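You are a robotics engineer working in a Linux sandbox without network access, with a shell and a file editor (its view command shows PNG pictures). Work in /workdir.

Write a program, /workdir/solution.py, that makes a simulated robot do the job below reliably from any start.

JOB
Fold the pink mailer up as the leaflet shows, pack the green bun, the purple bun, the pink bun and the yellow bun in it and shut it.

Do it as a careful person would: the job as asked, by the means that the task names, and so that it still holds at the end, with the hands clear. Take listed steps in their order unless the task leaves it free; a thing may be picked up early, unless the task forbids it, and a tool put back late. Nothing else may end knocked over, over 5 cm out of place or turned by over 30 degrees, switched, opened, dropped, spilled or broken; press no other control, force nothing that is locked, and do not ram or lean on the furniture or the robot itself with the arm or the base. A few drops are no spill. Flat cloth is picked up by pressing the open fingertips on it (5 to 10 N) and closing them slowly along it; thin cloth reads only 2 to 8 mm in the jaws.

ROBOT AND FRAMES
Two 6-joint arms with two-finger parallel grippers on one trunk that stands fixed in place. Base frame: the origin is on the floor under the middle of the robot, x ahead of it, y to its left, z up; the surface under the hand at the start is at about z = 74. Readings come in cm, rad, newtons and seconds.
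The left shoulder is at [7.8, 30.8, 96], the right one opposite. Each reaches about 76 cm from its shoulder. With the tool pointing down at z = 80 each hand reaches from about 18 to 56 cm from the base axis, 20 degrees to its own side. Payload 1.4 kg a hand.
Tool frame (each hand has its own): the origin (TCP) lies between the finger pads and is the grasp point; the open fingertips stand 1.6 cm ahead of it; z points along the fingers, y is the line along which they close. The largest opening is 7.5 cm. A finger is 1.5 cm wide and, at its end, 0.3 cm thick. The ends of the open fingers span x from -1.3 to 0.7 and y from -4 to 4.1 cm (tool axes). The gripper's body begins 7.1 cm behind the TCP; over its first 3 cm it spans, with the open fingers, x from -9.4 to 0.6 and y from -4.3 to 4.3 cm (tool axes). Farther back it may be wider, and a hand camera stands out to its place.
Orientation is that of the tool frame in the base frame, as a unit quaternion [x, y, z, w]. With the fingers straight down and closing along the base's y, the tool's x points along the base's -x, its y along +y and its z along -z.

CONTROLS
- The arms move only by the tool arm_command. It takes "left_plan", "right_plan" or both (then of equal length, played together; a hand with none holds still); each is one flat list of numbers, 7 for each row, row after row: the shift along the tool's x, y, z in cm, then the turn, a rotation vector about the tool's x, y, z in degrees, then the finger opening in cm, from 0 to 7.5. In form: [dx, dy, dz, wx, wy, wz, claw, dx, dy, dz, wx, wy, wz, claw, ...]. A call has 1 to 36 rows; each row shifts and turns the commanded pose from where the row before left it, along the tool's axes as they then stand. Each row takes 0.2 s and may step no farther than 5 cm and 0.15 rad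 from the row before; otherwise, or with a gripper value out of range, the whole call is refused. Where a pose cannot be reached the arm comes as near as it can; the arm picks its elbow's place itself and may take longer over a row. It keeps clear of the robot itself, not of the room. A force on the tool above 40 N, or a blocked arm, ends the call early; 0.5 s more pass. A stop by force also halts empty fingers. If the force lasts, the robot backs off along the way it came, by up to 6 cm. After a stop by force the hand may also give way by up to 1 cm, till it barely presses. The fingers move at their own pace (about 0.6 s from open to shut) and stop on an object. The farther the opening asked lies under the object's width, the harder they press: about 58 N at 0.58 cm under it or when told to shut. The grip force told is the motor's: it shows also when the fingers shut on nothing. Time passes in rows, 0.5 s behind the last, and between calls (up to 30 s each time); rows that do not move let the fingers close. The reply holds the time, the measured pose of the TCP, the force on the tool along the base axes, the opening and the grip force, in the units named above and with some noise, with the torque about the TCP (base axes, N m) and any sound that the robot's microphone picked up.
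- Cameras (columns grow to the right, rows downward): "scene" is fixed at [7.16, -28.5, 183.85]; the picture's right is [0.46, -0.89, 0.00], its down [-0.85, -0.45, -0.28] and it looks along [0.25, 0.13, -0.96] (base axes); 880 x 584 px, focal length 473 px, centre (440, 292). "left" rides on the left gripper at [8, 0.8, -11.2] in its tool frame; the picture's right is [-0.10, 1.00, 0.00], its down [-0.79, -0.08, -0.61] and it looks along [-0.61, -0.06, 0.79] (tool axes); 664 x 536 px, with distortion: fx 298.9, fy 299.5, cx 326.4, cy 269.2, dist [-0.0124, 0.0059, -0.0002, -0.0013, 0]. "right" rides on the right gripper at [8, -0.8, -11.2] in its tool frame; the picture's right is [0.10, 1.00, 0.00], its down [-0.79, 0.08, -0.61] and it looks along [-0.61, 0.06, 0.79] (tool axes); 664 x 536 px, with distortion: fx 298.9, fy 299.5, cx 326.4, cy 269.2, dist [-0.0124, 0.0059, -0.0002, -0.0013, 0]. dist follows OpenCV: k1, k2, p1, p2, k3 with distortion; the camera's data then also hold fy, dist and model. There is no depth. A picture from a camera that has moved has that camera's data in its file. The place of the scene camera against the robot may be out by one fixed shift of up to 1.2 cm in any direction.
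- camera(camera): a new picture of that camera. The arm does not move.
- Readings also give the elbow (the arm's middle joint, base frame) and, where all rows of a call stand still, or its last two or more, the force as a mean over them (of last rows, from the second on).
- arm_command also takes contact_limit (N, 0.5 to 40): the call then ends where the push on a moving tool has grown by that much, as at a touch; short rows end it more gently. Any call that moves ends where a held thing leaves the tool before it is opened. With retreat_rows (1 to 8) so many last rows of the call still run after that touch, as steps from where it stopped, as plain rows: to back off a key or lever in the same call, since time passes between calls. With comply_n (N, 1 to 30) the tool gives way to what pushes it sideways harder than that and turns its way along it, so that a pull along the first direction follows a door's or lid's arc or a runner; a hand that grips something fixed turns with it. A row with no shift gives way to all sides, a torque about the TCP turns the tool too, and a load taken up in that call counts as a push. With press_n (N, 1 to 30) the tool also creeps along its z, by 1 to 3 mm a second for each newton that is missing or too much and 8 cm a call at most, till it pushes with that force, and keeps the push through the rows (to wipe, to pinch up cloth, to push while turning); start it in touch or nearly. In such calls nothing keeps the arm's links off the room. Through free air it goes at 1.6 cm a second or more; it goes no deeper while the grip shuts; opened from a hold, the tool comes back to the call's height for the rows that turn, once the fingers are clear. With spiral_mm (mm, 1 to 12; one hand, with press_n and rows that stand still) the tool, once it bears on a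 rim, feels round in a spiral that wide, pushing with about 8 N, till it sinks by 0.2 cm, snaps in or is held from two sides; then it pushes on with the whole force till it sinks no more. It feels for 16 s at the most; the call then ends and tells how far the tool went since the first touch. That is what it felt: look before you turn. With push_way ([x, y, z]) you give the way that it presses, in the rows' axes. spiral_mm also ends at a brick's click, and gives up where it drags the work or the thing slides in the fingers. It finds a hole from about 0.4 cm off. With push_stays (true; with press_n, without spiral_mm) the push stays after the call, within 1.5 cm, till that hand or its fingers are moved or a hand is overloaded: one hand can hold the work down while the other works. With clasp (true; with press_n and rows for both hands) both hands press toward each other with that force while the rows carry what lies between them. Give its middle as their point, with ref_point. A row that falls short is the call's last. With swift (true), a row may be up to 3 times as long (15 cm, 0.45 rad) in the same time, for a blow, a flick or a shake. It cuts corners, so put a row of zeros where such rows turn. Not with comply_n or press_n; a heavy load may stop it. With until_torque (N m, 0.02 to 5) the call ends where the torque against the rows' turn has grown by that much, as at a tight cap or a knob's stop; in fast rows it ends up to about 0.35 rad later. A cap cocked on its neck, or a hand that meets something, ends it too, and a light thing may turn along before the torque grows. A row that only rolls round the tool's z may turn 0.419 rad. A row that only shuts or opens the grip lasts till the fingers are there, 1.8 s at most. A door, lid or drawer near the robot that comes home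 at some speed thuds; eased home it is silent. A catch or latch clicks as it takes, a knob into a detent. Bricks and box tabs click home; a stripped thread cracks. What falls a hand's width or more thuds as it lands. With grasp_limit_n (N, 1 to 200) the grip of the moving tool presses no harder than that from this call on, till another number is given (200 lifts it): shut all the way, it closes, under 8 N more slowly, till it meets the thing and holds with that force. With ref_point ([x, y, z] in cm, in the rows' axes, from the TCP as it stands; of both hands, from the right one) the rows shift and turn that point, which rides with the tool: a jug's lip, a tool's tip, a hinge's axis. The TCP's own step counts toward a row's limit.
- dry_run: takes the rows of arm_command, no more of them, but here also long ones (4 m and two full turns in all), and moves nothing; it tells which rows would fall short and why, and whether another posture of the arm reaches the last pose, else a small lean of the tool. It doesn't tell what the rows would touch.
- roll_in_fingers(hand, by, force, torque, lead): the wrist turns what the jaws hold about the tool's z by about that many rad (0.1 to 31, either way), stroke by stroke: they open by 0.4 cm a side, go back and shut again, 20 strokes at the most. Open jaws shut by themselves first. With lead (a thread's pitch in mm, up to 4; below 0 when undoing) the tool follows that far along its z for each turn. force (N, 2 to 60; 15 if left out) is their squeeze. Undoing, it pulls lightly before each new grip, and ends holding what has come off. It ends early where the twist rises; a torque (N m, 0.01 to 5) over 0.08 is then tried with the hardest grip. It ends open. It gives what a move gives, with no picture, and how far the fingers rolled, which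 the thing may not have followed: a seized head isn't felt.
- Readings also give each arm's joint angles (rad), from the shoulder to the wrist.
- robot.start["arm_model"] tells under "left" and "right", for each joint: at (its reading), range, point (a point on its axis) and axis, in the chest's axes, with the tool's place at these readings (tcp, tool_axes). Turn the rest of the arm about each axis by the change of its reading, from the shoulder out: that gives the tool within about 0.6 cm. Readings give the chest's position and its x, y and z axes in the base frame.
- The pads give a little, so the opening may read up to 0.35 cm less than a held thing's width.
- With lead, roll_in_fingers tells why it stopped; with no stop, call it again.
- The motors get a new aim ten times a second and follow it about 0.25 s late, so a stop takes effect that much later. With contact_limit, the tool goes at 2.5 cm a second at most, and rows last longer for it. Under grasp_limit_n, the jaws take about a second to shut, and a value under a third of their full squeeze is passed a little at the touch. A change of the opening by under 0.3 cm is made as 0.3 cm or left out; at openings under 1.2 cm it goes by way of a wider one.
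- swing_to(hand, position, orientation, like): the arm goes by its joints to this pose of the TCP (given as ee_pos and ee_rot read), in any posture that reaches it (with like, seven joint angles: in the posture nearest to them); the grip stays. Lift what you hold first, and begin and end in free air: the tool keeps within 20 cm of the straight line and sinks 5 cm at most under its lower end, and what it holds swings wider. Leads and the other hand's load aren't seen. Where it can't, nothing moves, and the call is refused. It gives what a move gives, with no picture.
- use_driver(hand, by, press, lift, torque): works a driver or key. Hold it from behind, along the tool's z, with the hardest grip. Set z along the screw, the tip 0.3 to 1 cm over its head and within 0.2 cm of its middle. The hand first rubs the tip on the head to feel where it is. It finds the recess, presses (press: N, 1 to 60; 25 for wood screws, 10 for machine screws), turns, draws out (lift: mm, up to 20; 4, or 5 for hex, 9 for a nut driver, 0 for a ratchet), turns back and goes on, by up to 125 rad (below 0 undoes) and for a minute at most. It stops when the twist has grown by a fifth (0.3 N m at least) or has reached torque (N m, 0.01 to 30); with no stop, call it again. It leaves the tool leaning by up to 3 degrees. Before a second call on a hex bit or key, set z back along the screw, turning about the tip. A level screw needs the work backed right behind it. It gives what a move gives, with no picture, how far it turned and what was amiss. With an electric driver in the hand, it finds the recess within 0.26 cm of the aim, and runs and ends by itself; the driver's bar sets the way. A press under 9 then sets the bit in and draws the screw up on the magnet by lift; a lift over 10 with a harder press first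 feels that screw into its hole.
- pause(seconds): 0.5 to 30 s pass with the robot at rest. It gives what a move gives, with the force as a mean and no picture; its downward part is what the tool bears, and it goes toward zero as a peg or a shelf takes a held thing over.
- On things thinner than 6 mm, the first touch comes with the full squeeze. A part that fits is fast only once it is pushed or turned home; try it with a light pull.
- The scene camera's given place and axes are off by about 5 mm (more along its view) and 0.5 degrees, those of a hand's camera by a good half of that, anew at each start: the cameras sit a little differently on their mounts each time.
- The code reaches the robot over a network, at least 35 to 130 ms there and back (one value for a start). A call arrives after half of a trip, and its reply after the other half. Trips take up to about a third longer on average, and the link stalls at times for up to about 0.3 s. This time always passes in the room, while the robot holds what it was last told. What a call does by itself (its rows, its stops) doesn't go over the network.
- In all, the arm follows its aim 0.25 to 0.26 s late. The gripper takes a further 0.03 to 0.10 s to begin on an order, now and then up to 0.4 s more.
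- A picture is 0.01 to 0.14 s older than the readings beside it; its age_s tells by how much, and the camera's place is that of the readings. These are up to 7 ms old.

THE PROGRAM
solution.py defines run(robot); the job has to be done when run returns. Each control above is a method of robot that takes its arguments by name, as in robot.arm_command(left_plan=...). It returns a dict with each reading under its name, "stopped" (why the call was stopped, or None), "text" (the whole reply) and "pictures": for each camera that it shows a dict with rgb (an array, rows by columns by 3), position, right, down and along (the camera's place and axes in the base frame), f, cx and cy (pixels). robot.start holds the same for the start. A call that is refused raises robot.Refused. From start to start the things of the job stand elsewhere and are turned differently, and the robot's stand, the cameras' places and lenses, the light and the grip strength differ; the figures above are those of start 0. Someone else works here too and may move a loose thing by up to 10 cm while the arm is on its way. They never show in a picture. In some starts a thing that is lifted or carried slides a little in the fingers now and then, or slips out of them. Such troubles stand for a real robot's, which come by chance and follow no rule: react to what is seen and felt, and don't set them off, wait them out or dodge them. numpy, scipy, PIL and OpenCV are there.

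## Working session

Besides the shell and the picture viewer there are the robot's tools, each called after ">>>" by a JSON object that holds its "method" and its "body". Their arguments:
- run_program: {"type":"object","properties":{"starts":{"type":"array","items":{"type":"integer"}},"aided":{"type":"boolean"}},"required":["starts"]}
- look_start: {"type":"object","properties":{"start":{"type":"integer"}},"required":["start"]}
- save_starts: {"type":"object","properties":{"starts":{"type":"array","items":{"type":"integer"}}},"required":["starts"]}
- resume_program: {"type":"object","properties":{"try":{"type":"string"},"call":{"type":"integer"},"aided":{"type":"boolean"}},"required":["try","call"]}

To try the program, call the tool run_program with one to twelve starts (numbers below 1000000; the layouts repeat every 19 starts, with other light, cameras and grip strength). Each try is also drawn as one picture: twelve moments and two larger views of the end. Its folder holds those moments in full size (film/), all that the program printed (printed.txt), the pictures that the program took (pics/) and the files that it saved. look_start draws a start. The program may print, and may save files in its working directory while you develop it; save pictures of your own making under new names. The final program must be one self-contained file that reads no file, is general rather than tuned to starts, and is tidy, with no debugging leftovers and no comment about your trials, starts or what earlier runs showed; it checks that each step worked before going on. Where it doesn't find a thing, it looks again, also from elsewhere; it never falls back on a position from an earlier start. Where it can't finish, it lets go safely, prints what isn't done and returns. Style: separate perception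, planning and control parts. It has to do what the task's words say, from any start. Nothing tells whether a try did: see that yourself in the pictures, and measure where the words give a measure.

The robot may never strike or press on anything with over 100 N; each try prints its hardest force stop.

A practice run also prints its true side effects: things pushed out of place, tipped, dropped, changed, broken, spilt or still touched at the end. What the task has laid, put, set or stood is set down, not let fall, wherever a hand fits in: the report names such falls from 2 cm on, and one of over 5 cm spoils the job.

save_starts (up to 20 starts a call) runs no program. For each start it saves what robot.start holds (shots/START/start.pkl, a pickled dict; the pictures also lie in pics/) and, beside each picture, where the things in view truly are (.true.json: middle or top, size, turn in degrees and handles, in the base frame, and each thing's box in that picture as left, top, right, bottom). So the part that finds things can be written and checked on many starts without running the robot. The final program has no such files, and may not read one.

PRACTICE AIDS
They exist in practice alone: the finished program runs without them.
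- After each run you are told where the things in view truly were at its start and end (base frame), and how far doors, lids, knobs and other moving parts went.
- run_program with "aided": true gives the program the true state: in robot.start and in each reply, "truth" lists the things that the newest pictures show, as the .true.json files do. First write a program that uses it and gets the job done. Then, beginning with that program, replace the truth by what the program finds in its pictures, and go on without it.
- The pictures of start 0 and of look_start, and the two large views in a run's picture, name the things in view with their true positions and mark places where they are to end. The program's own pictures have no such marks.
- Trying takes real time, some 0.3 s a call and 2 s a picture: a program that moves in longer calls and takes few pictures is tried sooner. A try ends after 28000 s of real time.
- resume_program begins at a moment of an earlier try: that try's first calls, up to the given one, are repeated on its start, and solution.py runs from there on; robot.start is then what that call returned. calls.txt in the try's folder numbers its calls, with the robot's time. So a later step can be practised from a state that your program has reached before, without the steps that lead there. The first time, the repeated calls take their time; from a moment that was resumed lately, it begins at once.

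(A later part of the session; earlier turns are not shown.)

```bash
cd /workdir/dev; ls; wc -l src/*; cat x1.py; cat build.sh; cat devtail.py 2>/dev/null
```

```text
__pycache__
build.sh
cal1.py
cal2.py
cal3.py
cal4.py
devtail.py
e1.py
e10.py
e2.py
e3.py
e4.py
e5.py
e6.py
e7.py
e8.py
e9.py
env.sh
ex1.py
ex2.py
ex3.py
ex4.py
fake.py
fit2_011_start10.pkl
fit2_011_start13.pkl
fit_011_start10.pkl
fit_011_start13.pkl
flat.py
fz.py
kin.py
layouts.pkl
lg.sh
mont.py
sol.py
src
util.py
vis.py
x1.py
x_pack.py
xlib.py
   115 src/00_geometry.py
   120 src/10_arm.py
   140 src/20_mailer.py
   176 src/30_vision.py
   198 src/32_track.py
    51 src/33_things.py
    83 src/34_buns.py
   168 src/35_room.py
   250 src/37_plan.py
    66 src/38_planbuns.py
   156 src/40_control.py
   193 src/50_hands.py
   228 src/60_fold.py
    69 src/70_pack.py
    19 src/75_shut.py
     4 src/80_job.py
  2036 total
@guarded
def run(robot):
    job=load(robot,'065_start10','ready'); rig=job.rig; h='left'; o='right'; m=job.mailer
    stop=rig.at(o)[:3,3]; S=rig.goal(o); ex={k:np.zeros(3) for k in HANDS}
    def step(tag,row,beyond,servo=1.0):
        pose,w=row
        rig.play({h:rig.blended(h,[(shift(*ex[h])@pose,w)],step=0.7),o:rig.rows(o,shift(*ex[o])@S)},holding=False)
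        moved=(rig.at(o)[:3,3]-stop)*(1,1,0); tip=ridge_tip(h,beyond,w)
        ex[o]-=moved; ex[h]+=servo*(apply(pose,tip)+moved*(beyond>0)-apply(rig.at(h),ridge_tip(h,beyond,rig.width(h)))); ex[h]*=min(1,2.5/np.linalg.norm(ex[h]))
        rig.look(h); show(job,h,tag+' w %.1f f %.1f moved %s ex %s'%(rig.width(h),rig.state[h+'_grasp_force'],moved,ex[h]))
    for l,t,b in ((0,42,10),(5,52,6),(14,63,2),(21,74,-2)): step('%d %d'%(l,t),ridge_row(h,m,l,t,3.8,b,6.5),1)
    for l,t,c in ((25,82,1.0),(28,88,0.8),(30,94,0.5),(32,100,0.2),(33,105,0)): step('%d %d'%(l,t),wedge_row(h,m,l,t,c),1)
    for l,t in ((35,110),(40,112),(46,113),(52,113),(58,113)): step('%d %d'%(l,t),wedge_row(h,m,l,t),-1)
    for l,b,w in ((63,35,3.7),(68,32,3.7),(73,22,3.9),(78,10,4.2),(84,4,4.4)): step('lid %d'%l,ridge_row(h,m,l,0,-3.1,b,w),-1)
    for l in (89,93): step('lid %d'%l,ridge_row(h,m,l,0,-3.1,0,4.4),-1,0)
    rig.wait(8); rig.nudge(h,(0,0,9),holding=False); job.mailer=m.folded({'lid':90,'tuck':90}); rig.look(h); show(job,h,'off'); rig.wait(20); rig.look(h); show(job,h,'end')
#!/bin/bash
# usage: build.sh exp.py  -> dev solution with an experiment tail
cd /workdir/dev; cat src/[0-8]*.py devtail.py $1 > /workdir/solution.py; cat src/[0-8]*.py devtail.py > /workdir/dev/sol.py; python3 -m py_compile /workdir/solution.py
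# ---------------------------------------------------------------- development aids
import pickle, os, time, json
np.set_printoptions(precision=2, suppress=True, linewidth=220)
def note(*a):
    with open('log.txt', 'a') as f: f.write(' '.join('%.2f' % x if isinstance(x, float) else str(x) for x in a) + '\n')
def views_px(v, cal, tips):
    l = apply(inverse(cal.mount()), FINGERTIPS); return ((tips - l[:, :2] / l[:, 2:]) * v.f).ravel()
class Spy:
    def __init__(s, robot, n=0):
        s.r = robot; s.n = n; s.start = robot.start; s.Refused = robot.Refused; s.truth = {}; s.now = []; s.t = 0; s.see(robot.start)
    def see(s, r):
        if r.get('truth'):
            s.now = r['truth']
            for t in r['truth']: s.truth[t['name']] = t
        s.t = r.get('t', s.t)
    def __getattr__(s, k):
        f = getattr(s.r, k)
        def call(**kw):
            r = f(**kw); s.n += 1; s.see(r)
            if k not in ('camera', 'dry_run'):
                extra = [l[:170] for l in r['text'].split('\n') if not l.startswith(('t:', 'left_', 'right_', 'chest', 'left joints allow', 'right joints allow', 'stops so far'))]
                if extra: note('  !! call', s.n, extra)
            return r
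        return call
def ang(job):
    spy = job.rig.robot; ab = lambda n: ''.join(x[0] for x in n.replace('pink mailer ', '').split())
    m = spy.truth.get('pink mailer')
    if m is None: return ''
    return '(%.1f %.1f %.0f%s) ' % (m['centre'][0], m['centre'][1], (m['yaw'] + 180) % 180 - 90, ' tilt%d' % m['tilt'] if m['tilt'] else '') + ' '.join('%s=%.1f' % (ab(t['name']), t['now']) for t in sorted(spy.now, key=lambda t: t['name']) if abs(t.get('now', 0)) > 0.7)
def pose3(p): return '%.2f %.2f %.1f'%(p[0,3],p[1,3],yaw_of(p))
def abbr(n): return ''.join(x[0] for x in n.split())
def show(job, h, tag='', spot=(0, 0, 0)):
    rig = job.rig; Fi = inverse(job.mailer.pose); p = apply(Fi @ rig.at(h), spot); c = apply(Fi @ rig.goal(h), spot); f = Fi[:3, :3] @ rig.force(h)
    r = Fi[:3,:3] @ rig.goal(h)[:3,:3] @ untwist(inverse(rig.goal(h)) @ rig.at(h))[3:]
    note('t%d #%d'%(rig.robot.t,rig.robot.n), tag, h[0], 'p %.1f %.1f %.1f' % tuple(p), 'e %.2f %.2f %.2f' % tuple(p - c), 'r %.1f %.1f %.1f'%tuple(r), 'F %.0f %.0f %.0f' % tuple(f), '|', ang(job))
def report(job, views, fit):
    m=fit.mailer; spy=job.rig.robot
    note('t%d #%d see'%(spy.t,spy.n), ''.join(v.name[0] for v in views), pose3(m.pose), 'moved', untwist(inverse(job.mailer.pose)@m.pose)[[0,1,5]], 'share %.2f/%d'%fit.share(), ' '.join('%s=%.0f'%(abbr(n),a) for n,a in m.angles.items() if abs(a)>2.5), '|', ang(job))
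    for v,c in zip(views,fit.cameras):
        told=v.pose; v.pose=c; o=Outline(v,m); s=o.support(); cov=o.covered(); v.pose=told; im=v.rgb[...,::-1].copy()
        for p,ss,cc in zip(o.pixels,s,cov):
            cv2.circle(im,tuple(int(x) for x in np.round(p*16)),18,(160,160,160) if cc else (0,200,0) if ss>0.5 else (255,0,0) if ss>0.2 else (0,0,255),-1,cv2.LINE_AA,4)
        cv2.imwrite('fit_%03d_%s.jpg'%(spy.n,v.name),im)
    pickle.dump((job.mailer,m,[(v.name,v.pose,v.lens,v.dist,cv2.imencode('.png',v.rgb)[1],job.rig.card_colour[v.name]) for v in views],tang(job)),open('obs_%03d.pkl'%spy.n,'wb'))
def true_buns(job):
    for n,t in job.rig.robot.truth.items():
        if n.endswith(' bun'): job.world.buns[n.split()[0]]=on_table(t['centre'][0],t['centre'][1],t['yaw'])
def guarded(f):
    def run(robot):
        try: f(robot)
        except Exception:
            import traceback; note(traceback.format_exc())
    return run
def save(job, name):
    spy = job.rig.robot; job.rig.robot = None
    pickle.dump((job.__dict__, spy.n), open('ck_%s.pkl' % name, 'wb')); job.rig.robot = spy
    note('== checkpoint', name, 'call', spy.n, 't', float(spy.t), ang(job))
class _U(pickle.Unpickler):
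    def find_class(s, m, n): return globals()[n] if n in globals() and not m.startswith(('numpy', 'scipy', 'builtins')) else super().find_class(m, n)
def load(robot, run, name):
    d, n = _U(open('/workdir/runs/%s/ck_%s.pkl' % (run, name), 'rb')).load()
    job = Job.__new__(Job); job.__dict__.update(d); job.rig.robot = Spy(robot, n); job.mailer = Mailer(job.mailer.pose, job.mailer.angles)
    if not hasattr(job.world,'table_sides'): job.world.table_sides={h:58 for h in HANDS}
    if not hasattr(job.rig,'trim'): job.rig.trim={h:np.zeros(3) for h in HANDS}
    if not hasattr(job,'idle'): job.idle=set()
    return job
TN = {'front': 'front wall', 'back': 'back wall', 'lid': 'lid', 'tuck': 'tuck flap'}
for _s in HANDS: TN.update({_s+' front ear': _s+' front ear', _s+' back ear': _s+' back ear', _s+' wing': _s+' lid wing', _s+' outer': _s+' outer wall', _s+' top': _s+' wall top', _s+' inner': _s+' inner wall'})
def tang(job):
    tr = job.rig.robot.truth
    return {k: float(tr['pink mailer '+v]['now']) for k, v in TN.items() if 'pink mailer '+v in tr}
import sys, types
_m = types.ModuleType('solmod'); sys.modules['solmod'] = _m
for _k, _v in list(globals().items()):
    if isinstance(_v, type) and _v.__module__ == __name__: _v.__module__ = 'solmod'; setattr(_m, _k, _v)
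def margin(job,h,p):
    q=job.rig.cal[h].joints_for(p)
    return -99 if q is None else np.degrees(np.minimum(q-JOINT_LOW,JOINT_HIGH-q).min())
def resync(job, robot, n):
    rig=job.rig; rig.state=robot.start; rig.robot.n=n
    for h in HANDS: rig.aim[h]=rig.read(h); rig.opening[h]=0.0 if rig.width(h)<0.7 else min(7.5,rig.width(h))
def buntruth(job):
    tr=job.rig.robot.truth; m=tr['pink mailer']; M=on_table(m['centre'][0],m['centre'][1],(m['yaw']+180)%180-90)
    for t in job.rig.robot.now:
        if t['name'].endswith(' bun') and 'goal' not in t['name']: note('   ',t['name'],t['centre'],'in box',apply(inverse(M),t['centre']),'yaw %.0f'%((t['yaw']-m['yaw']+45)%90-45),'tilt',t['tilt'])
```

```bash
cd /workdir/dev; cat src/37_plan.py src/40_control.py
```

```text
# ======================================================================== planning: holds and places

def rest_after(peak):
    """The angle to which a crease springs back after it has been held at this one."""
    return 0.625 * (peak - 6)


def between(a, b, count):
    """States of the mailer from just after a up to b."""
    return [Mailer(blend(a.pose, b.pose, s), {n: a.angles[n] + s * (b.angles[n] - a.angles[n]) for n in SHAPES})
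            for s in np.arange(1, count + 1) / count]


def mirrored(hand, x, y, yaw):
    """A place on the table that is given for the right hand."""
    return on_table(x, -SIDE[hand] * y, -SIDE[hand] * yaw)


class Grip:
    """A hand's hold on both faces of a flap, given on the flat blank for the right hand."""

    def __init__(self, hand, panel, point, way, camera_way):
        flip = np.array([1, -SIDE[hand], 1])
        self.hand, self.panel = hand, panel
        self.local = place(flip * (*point, CARD / 2), aim(flip * (*way, 0), flip * (*camera_way, 0)))

    def pose(self, mailer):
        return mailer.frame(self.panel) @ self.local


def ear_grip(hand, wall, slant=38, high=4.25, out=3.5):
    """From the side, slanting down toward the wall's crease, with the camera on that crease's side."""
    x = 1 if wall == "back" else -1
    return Grip(hand, "%s %s ear" % (hand, wall), (x * (HALF_DEPTH + high), -12.5 - out), (-x * sind(slant), cosd(slant)), (-x, 0))


def wall_grip(hand, slant=10, along=9.3):
    """From above on the front wall, toward the hand's own end."""
    return Grip(hand, "front", (-HALF_DEPTH - 4.9, -along), (cosd(slant), sind(slant)), (0, -1))


def wing_grip(hand, slant=42):
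    """From the side, slanting down, with the camera below."""
    return Grip(hand, hand + " wing", (17.4, -15.4), (-sind(slant), cosd(slant)), (-1, 0))


def tuck_grip(hand, slant=65):
    """From the side, slanting down, with the camera above."""
    return Grip(hand, "tuck", (25.6, -9.4), (-cosd(slant), sind(slant)), (0, 1))


def upright(hand, roll=0, forward=0, inward=0):
    """Tool pointing down, rolled so that its camera goes outward, with its tip leaning forward and inward."""
    s = SIDE[hand]
    return turn("x", -s * inward) @ turn("y", -forward) @ aim((0, 0, -1), (-cosd(roll), s * sind(roll), 0))


class World:
    """What is known of the things on the table, and how well a move would fit among them."""
    AMPLE = 1.5

    def __init__(self, cal):
        self.cal = cal
        self.mailer = None
        self.leaflet = np.zeros((0, 3))
        self.table_edge, self.table_sides = 26.0, dict.fromkeys(HANDS, 54.0)
        self.buns = {}

    def things(self, without=()):
        return np.vstack([self.leaflet] + [apply(pose, BUN_DOTS) for name, pose in self.buns.items() if name not in without])

    def arm(self, hand, pose, width):
        q = self.cal[hand].joints_for(pose)
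        return None if q is None else whole_arm_balls(self.cal[hand].frames(q), width)

    def hand_score(self, hand, mailer, pose, width=0.0, other_arm=None, touching=False, without=()):
        """About the least room (cm) that the arm has; ten degrees to a joint's end count as one cm."""
        q = self.cal[hand].joints_for(pose)
        margin = joint_margin(q)
        if margin < -10:
            return margin / 10
        card = mailer.dots(without)
        card = card[apply(inverse(pose), card)[:, 2] < (-1.5 if touching else -0.5)]
        gaps = Room(self.cal[hand], np.vstack([card, self.things(without)]), other_arm).gaps(q, width)
        gaps["hand"] += 1.0
        gaps["table"] += 2.0 if touching else 0.5
        return min(self.AMPLE, margin / 10, *gaps.values())

    def reach_score(self, hand, mailer, poses, other_arm=None):
        """The same for a hand whose room at the mailer itself doesn't depend on where that stands."""
        card, room, scores = mailer.dots()[::3], Room(self.cal[hand], self.things(), other_arm), [self.AMPLE]
        for pose in poses:
            q = self.cal[hand].joints_for(pose)
            scores.append(joint_margin(q) / 10)
            if scores[-1] > -1:
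                gaps = dict(room.gaps(q, 2.0), table=self.AMPLE)
                scores += [*gaps.values(), gap_to_balls(*arm_balls(self.cal[hand].frames(q)), card)]
        return min(scores)

    def stand_score(self, mailer):
        """The least room (cm) between the mailer and the other things or the table's edge."""
        dots = mailer.dots()[::2]
        base = apply(mailer.pose, DOTS["base"][:4])
        near = cKDTree(self.things()).query(dots, distance_upper_bound=4)[0].min() - 1.0
        return min(self.AMPLE, near, PLATE.distance(dots).min(), base[:, 0].min() - self.table_edge + 1.5)

    def best_stand(self, hand, wish, score):
        """The place near the wished one (given for the right hand) that `score` likes best."""
        def rated(change):
            return score(mirrored(hand, *(np.array(wish) + change))) - 0.02 * np.linalg.norm(change * (1, 0.7, 0.4))

        change = np.zeros(3)
        for step in (4.0, 2.0, 2.0, 1.0, 1.0):
            steps = [np.array(s) * (1, 2, 3) * step for s in itertools.product((0, -1, 1), repeat=3) if np.abs(s).sum() < 3]
            change = max((change + s for s in steps), key=rated)
        note("stand", np.array(wish), np.array(wish) + change, "%.2f" % score(mirrored(hand, *(np.array(wish) + change))))  # DEV
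        return mirrored(hand, *(np.array(wish) + change))

    def held_score(self, grip, states, approach=0.0):
        """Room for a hand that holds a flap through these states, and for its way to the first."""
        wing = [grip.hand + " wing"] * ("back" in grip.panel)
        scores = [min(self.hand_score(grip.hand, m, grip.pose(m), without=wing), self.stand_score(m)) for m in states]
        if approach:
            scores.append(self.hand_score(grip.hand, states[0], grip.pose(states[0]) @ shift(0, 0, -approach), 3.0))
        return min(scores)


POKE_WIDTH, POKE_LEAN, SCOOP_ANGLE, SCOOP_WIDTH = 5.0, 8.0, 48.0, 2.4


def poke_pose(hand, mailer, out, height):
    """The outer finger's tip beside the back ear's end, `out` from the ear's crease."""
    s = SIDE[hand]
    return mailer.pose @ place((7.9, s * (12.5 + out), height), upright(hand, inward=POKE_LEAN), (0, s * (POKE_WIDTH / 2 + PAD), TIP))


def scoop_poses(grip, mailer):
    """Beside the raised ear, and with the ear between the fingers."""
    pose = grip.pose(mailer.folded({grip.panel: SCOOP_ANGLE}))
    return shift(*mailer.pose[:3, :3] @ (0, 4 * SIDE[grip.hand], 0)) @ pose, pose


def lift_states(grip, mailer, peak):
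    return [mailer.folded({"back": a, grip.panel: SCOOP_ANGLE - a / 5}) for a in (0, peak / 2, peak)]


def crease_states(grip, mailer, peak):
    """On the way to a deep fold the held ear is bent back a little, which keeps the hand off the table."""
    wall = HINGES[grip.panel][0]
    return [mailer.folded({wall: a, grip.panel: -14 * np.clip((a - peak + 40) / 40, 0, 1)}) for a in (90, peak - 32, peak - 16, peak)]


PUSHES = {"back ear": ((7.15, 15.7), (104, 50), (50, 50)), "front ear": ((-7.15, 15.7), (55, 58), (70, 47)),
          "wing": ((16.6, 15.6), (100, 45), (45, 40))}
SHUT_TIPS = block((-1.3, 0.65), (-0.47, 0.47), [TIP])


def handed(hand, pose):
    """A pose that is given for the right hand, mirrored for the left."""
    flip = np.diag([1, -SIDE[hand], 1, 1])
    return flip @ pose @ flip


def touch_pose(frame, spot, attitude, lead):
    """The shut fingertips against a panel's outer face, at a spot given on the flat blank, or by `lead` beyond."""
    attitude, middle = shift(*-attitude[:3, 3]) @ attitude, SHUT_TIPS.mean(0)
    ahead = (apply(attitude, SHUT_TIPS - middle) @ frame[:3, 2]).max()
    return place(apply(frame, (*spot, lead - ahead)), attitude, middle)


def push_pose(hand, mailer, kind, angle, lead=0.0):
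    """On an ear or a wing that is folded by this angle. The table gives the spot, and the tool's heading and slope at first and last."""
    flap, share = hand + " " + kind, np.clip(angle / 150, 0, 1)
    (x, y), first, last = PUSHES[kind]
    heading, slope = (1 - share, share) @ np.array([first, last])
    attitude = handed(hand, turn("z", heading) @ aim((cosd(slope), 0, -sind(slope)), (0, 0, -1)) @ turn("z", 108))
    return touch_pose(mailer.folded({flap: angle}).frame(flap), (x, SIDE[hand] * y), mailer.pose @ attitude, lead)


ON_LID, ON_TUCK, OFF_MIDDLE = 3.1, 3.8, 2.0


def backstop_pose(hand, mailer, lead=0.0):
    """The shut fingertips against the back wall, from the hand's own side."""
    attitude = handed(hand, turn("z", 108) @ aim((cosd(23), 0, -sind(23)), (0, 0, -1)) @ turn("z", 96))
    return touch_pose(mailer.frame("back"), (HALF_DEPTH + 4.8, (OFF_MIDDLE - 0.5) * SIDE[hand]), mailer.pose @ attitude, lead)


def ridge_point(mailer, lid, tuck, beyond):
    """A point on the outer face of the tuck, `beyond` its crease, or on the lid for a distance below 0."""
    state = Mailer(np.eye(4), dict(mailer.angles, lid=lid, tuck=tuck))
    return apply(state.frame("tuck" if beyond > 0 else "lid"), (21.41 + beyond, 0, 0))


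def ridge_tip(hand, beyond, opening):
    """The edge of the front fingertip in the tool's frame, or of the rear one for a distance below 0."""
    return -0.3, -np.sign(beyond) * SIDE[hand] * (opening / 2 + PAD), TIP


def ridge_row(hand, mailer, lid, tuck, beyond, lean, opening):
    """The fingers astride the tuck's crease: the front tip is on that point of the tuck, or the rear one on the lid."""
    point = ridge_point(mailer, lid, tuck, beyond) - (0, SIDE[hand] * OFF_MIDDLE, 0)
    return mailer.pose @ place(point, upright(hand, 90, lean), ridge_tip(hand, beyond, opening)), opening


def wedge_row(hand, mailer, lid, tuck, clear=0.0):
    """The front tip on the tuck, and the rear one so much clear of the lid."""
    span = ridge_point(mailer, lid, tuck, -ON_LID) + clear * np.array([cosd(lid), 0, sind(lid)]) - ridge_point(mailer, lid, tuck, ON_TUCK)
    return ridge_row(hand, mailer, lid, tuck, ON_TUCK, np.degrees(np.arctan2(span[2], span[0])), np.linalg.norm(span) - 2 * PAD)


def end_state(hand, mailer, outer, rolled):
    """The mailer with one end's outer wall raised and its inner wall rolled over by so much in all."""
    return mailer.folded({hand + " outer": outer, hand + " top": rolled / 2, hand + " inner": rolled / 2})


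def end_push_row(hand, mailer, outer, rolled, reach, lean, along=-0.5):
    """The shut fingertips under the inner wall, `reach` beyond its crease."""
    s = SIDE[hand]
    point = apply(inverse(mailer.pose) @ end_state(hand, mailer, outer, rolled).frame(hand + " inner"), (along, s * (19.8 + reach), 0))
    return mailer.pose @ place(point, upright(hand, 0, 28, lean), (-0.3, -s * 0.47, TIP)), 0.0


def roll_row(hand, mailer, outer, rolled, reach, along=-0.5):
    """One fingertip on the inner wall, `reach` beyond its crease, and the other on the outer wall."""
    s = SIDE[hand]
    inner = apply(inverse(mailer.pose) @ end_state(hand, mailer, outer, rolled).frame(hand + " inner"), (along, s * (19.8 + reach), 0))
    low = min(4.3, inner[2])
    inward, up = HALF_LENGTH + CARD / 2 + low * cosd(outer) - s * inner[1], inner[2] - low
    lean = np.degrees(np.arctan2(up, inward))
    span = np.hypot(inward, up) - 0.4 * sind(lean)
    return mailer.pose @ place(inner, upright(hand, 0, 28, lean), (-0.3, -s * (span / 2 + 0.3 * sind(lean)), TIP)), span


ROLL = ((82, 40, 4.4), (84, 55, 4.4), (85, 75, 4.4), (85, 95, 4.4), (85, 110, 4.5), (85, 125, 4.7), (86, 140, 5.0), (87, 155, 5.3),
        (88, 162, 5.3))


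def seat_pose(hand, mailer, height):
    """The shut fingertips over the top of a rolled end wall."""
    return mailer.pose @ place((0, SIDE[hand] * 12.3, height), upright(hand, 0, 28), (0.65, 0, TIP))


def watch_poses(hand, point):
    """Places from which the hand's camera has the point well in view."""
    for around, height, far in itertools.product((50, 70, 30, 90), (24, 30), (20, 14)):
        way = np.array([cosd(around), -SIDE[hand] * sind(around), 0])
        yield place(point - far * way + (0, 0, height), aim(0.45 * way + (0, 0, -1), -way))


# ======================================================================== control

class Rig:
    """Both arms, driven by true poses in the base frame."""
    ROWS_PER_CALL = 36

    def __init__(self, robot):
        self.robot = robot
        self.state = robot.start
        self.aim = {h: self.read(h) for h in HANDS}
        self.opening = {h: float(min(7.5, self.width(h))) for h in HANDS}
        self.cal = {h: Calibration(h, inverse(self.read(h)) @ View(h, robot.start["pictures"][h]).told) for h in HANDS}
        self.trim = {h: np.zeros(3) for h in HANDS}
        self.card_colour = {}
        self.scene_pose = None

    def read(self, hand):
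        pose = shift(*self.state[hand + "_ee_pos"])
        pose[:3, :3] = Rotation.from_quat(self.state[hand + "_ee_rot"]).as_matrix()
        return pose

    def at(self, hand):
        """Where the tool truly is."""
        return self.cal[hand].true(self.read(hand))

    def goal(self, hand):
        """Where the tool is meant to be: its aim, less the trim that makes up for the soft joints."""
        return shift(*-self.trim[hand]) @ self.cal[hand].true(self.aim[hand])

    def lag(self, hand):
        """How far the tool is held off its goal."""
        return self.at(hand)[:3, 3] - self.goal(hand)[:3, 3]

    def force(self, hand):
        return np.array(self.state.get(hand + "_mean force", self.state[hand + "_ft_force"]), float)

    def width(self, hand):
        return float(self.state[hand + "_width"])

    def heard(self, sound):
        return any(line.startswith("heard") and sound in line for line in self.state["text"].splitlines())

    def look(self, camera):
        view = View(camera, self.robot.camera(camera=camera)["pictures"][camera])
        if camera in HANDS:
            cal = self.cal[camera]
            view.read = view.told @ inverse(cal.nominal_mount)
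            view.pose = cal.true(view.read) @ cal.mount()
        elif self.scene_pose is not None:
            view.pose = self.scene_pose
        if camera in self.card_colour:
            view.classify(self.card_colour[camera])
        return view

    def rows(self, hand, poses, opening=None, step=3.0, swing=7.0, rest=0):
        """Rows (pose, opening) through the given poses, at most `step` cm and `swing` degrees each."""
        opening = self.opening[hand] if opening is None else opening
        last, rows = self.goal(hand), []
        for pose in [poses] if isinstance(poses, np.ndarray) else poses:
            change = untwist(inverse(last) @ pose)
            count = max(1, int(np.ceil(max(np.linalg.norm(change[:3]) / step, np.linalg.norm(change[3:]) / swing) - 0.01)))
            rows += [(blend(last, pose, (i + 1) / count), opening) for i in range(count)]
            last = pose
        return rows + [(last, opening)] * rest

    def route_rows(self, hand, way, opening):
        """Rows along a route: long ones in the open and short ones near things."""
        poses = [self.cal[hand].frames(q)[-1] for q, _ in way]
        costs = [0.0]
        for a, b, (_, gap) in zip(poses, poses[1:], way[1:]):
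            change = untwist(inverse(a) @ b)
            pace = float(np.clip(0.35 + 0.25 * gap, 0.35, 1.0))
            costs.append(costs[-1] + 1e-6 + max(np.linalg.norm(change[:3]) / 4.4, np.linalg.norm(change[3:]) / 7.8) / pace)
        joints = np.array([q for q, _ in way])
        stops = np.linspace(0, costs[-1], int(costs[-1]) + 2)[1:]
        joints = np.stack([np.interp(stops, costs, column) for column in joints.T], 1)
        return self.rows(hand, [self.cal[hand].frames(q)[-1] for q in joints], opening, step=4.8, swing=8.4)

    def play(self, plans, holding=True, **options):
        """Play rows for one or both hands. A stop is a setback, but not that of a hand that isn't meant to hold."""
        count = max(len(rows) for rows in plans.values())
        left = {hand: rows + rows[-1:] * (count - len(rows)) for hand, rows in plans.items()}
        while any(left.values()):
            call, aims = {}, {}
            for hand, rows in left.items():
                flat, last = [], self.aim[hand]
                for pose, self.opening[hand] in rows[:self.ROWS_PER_CALL]:
                    step = untwist(inverse(last) @ self.cal[hand].read_for(shift(*self.trim[hand]) @ pose))
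                    step = np.round(step / max(1, np.linalg.norm(step[:3]) / 4.95, np.linalg.norm(step[3:]) / 8.55), 4)
                    flat += [*map(float, step), round(float(np.clip(self.opening[hand], 0, 7.5)), 3)]
                    last = last @ twist(step)
                call[hand + "_plan"], aims[hand] = flat, last
            self.state, played = self.robot.arm_command(**call, **options), self.ROWS_PER_CALL
            self.aim.update(aims)
            for hand in HANDS:
                if (self.state["stopped"] and hand in plans) or hand + " hand out of reach" in self.state["text"]:
                    self.aim[hand] = self.read(hand)
            if self.state["stopped"]:
                row = re.search(r"stopped in row (\d+).*left the tool", self.state["text"])
                if holding or not row:
                    raise Setback("the arm was stopped: %s" % self.state["stopped"])
                played = max(1, int(row.group(1)) - 1)
            left = {hand: rows[played:] for hand, rows in left.items()}

    def retrim(self, hand, axes=(0, 0, 1)):
        """In free air: from the next move on, aim off by as much as the tool now lags along these axes."""
        self.trim[hand] = np.clip(self.trim[hand] - self.lag(hand), -1.5, 1.5) * axes

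    def settle(self, hand, within=0.15):
        """In free air: trim the aim till the tool is at its goal."""
        pose = self.goal(hand)
        for _ in range(3):
            if np.linalg.norm(self.lag(hand)) > within:
                self.retrim(hand, (1, 1, 1))
                self.move(hand, pose)

    def move(self, hand, poses, opening=None, step=3.0, swing=7.0, rest=0, **options):
        self.play({hand: self.rows(hand, poses, opening, step, swing, rest)}, **options)

    def nudge(self, hand, by, **options):
        self.move(hand, shift(*by) @ self.goal(hand), **options)

    def insist(self, hand, pose, most=1.5):
        """Lead the goal beyond the pose till the soft arm is there in spite of what pushes it back."""
        for _ in range(3):
            miss = pose[:3, 3] - self.at(hand)[:3, 3]
            lead = self.goal(hand)[:3, 3] + miss - pose[:3, 3]
            if np.linalg.norm(miss) < 0.15:
                return
            self.move(hand, shift(*lead * min(1, most / np.linalg.norm(lead))) @ pose)

    def blended(self, hand, rows, step=1.0, swing=5.0):
        """Short rows through the given ones (pose, opening), with the opening changing evenly on the way."""
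        fine, (last, width) = [], (self.goal(hand), self.opening[hand])
        for pose, opening in rows:
            change = untwist(inverse(last) @ pose)
            count = int(max(np.linalg.norm(change[:3]) / step, np.linalg.norm(change[3:]) / swing, abs(opening - width) / step)) + 1
            fine += [(blend(last, pose, s), width + s * (opening - width)) for s in np.arange(1, count + 1) / count]
            last, width = pose, opening
        return fine

    def follow(self, hand, rows, step=1.0, swing=5.0):
        self.play({hand: self.blended(hand, rows, step, swing)}, holding=False)

    def wait(self, seconds):
        self.state = self.robot.pause(seconds=seconds)

    def touch_down(self, hand, pose):
        """Go down onto what is expected at this pose. Returns how much higher it was met."""
        for depth in (0.5, 0.9, 1.3):
            self.move(hand, [shift(0, 0, 0.4) @ pose, shift(0, 0, -depth) @ pose][depth > 0.5:], step=1.5, rest=1)
            if self.lag(hand)[2] > 0.25:
                return self.at(hand)[2, 3] - pose[2, 3]
        raise Setback("the fingers met nothing to bear on")
```

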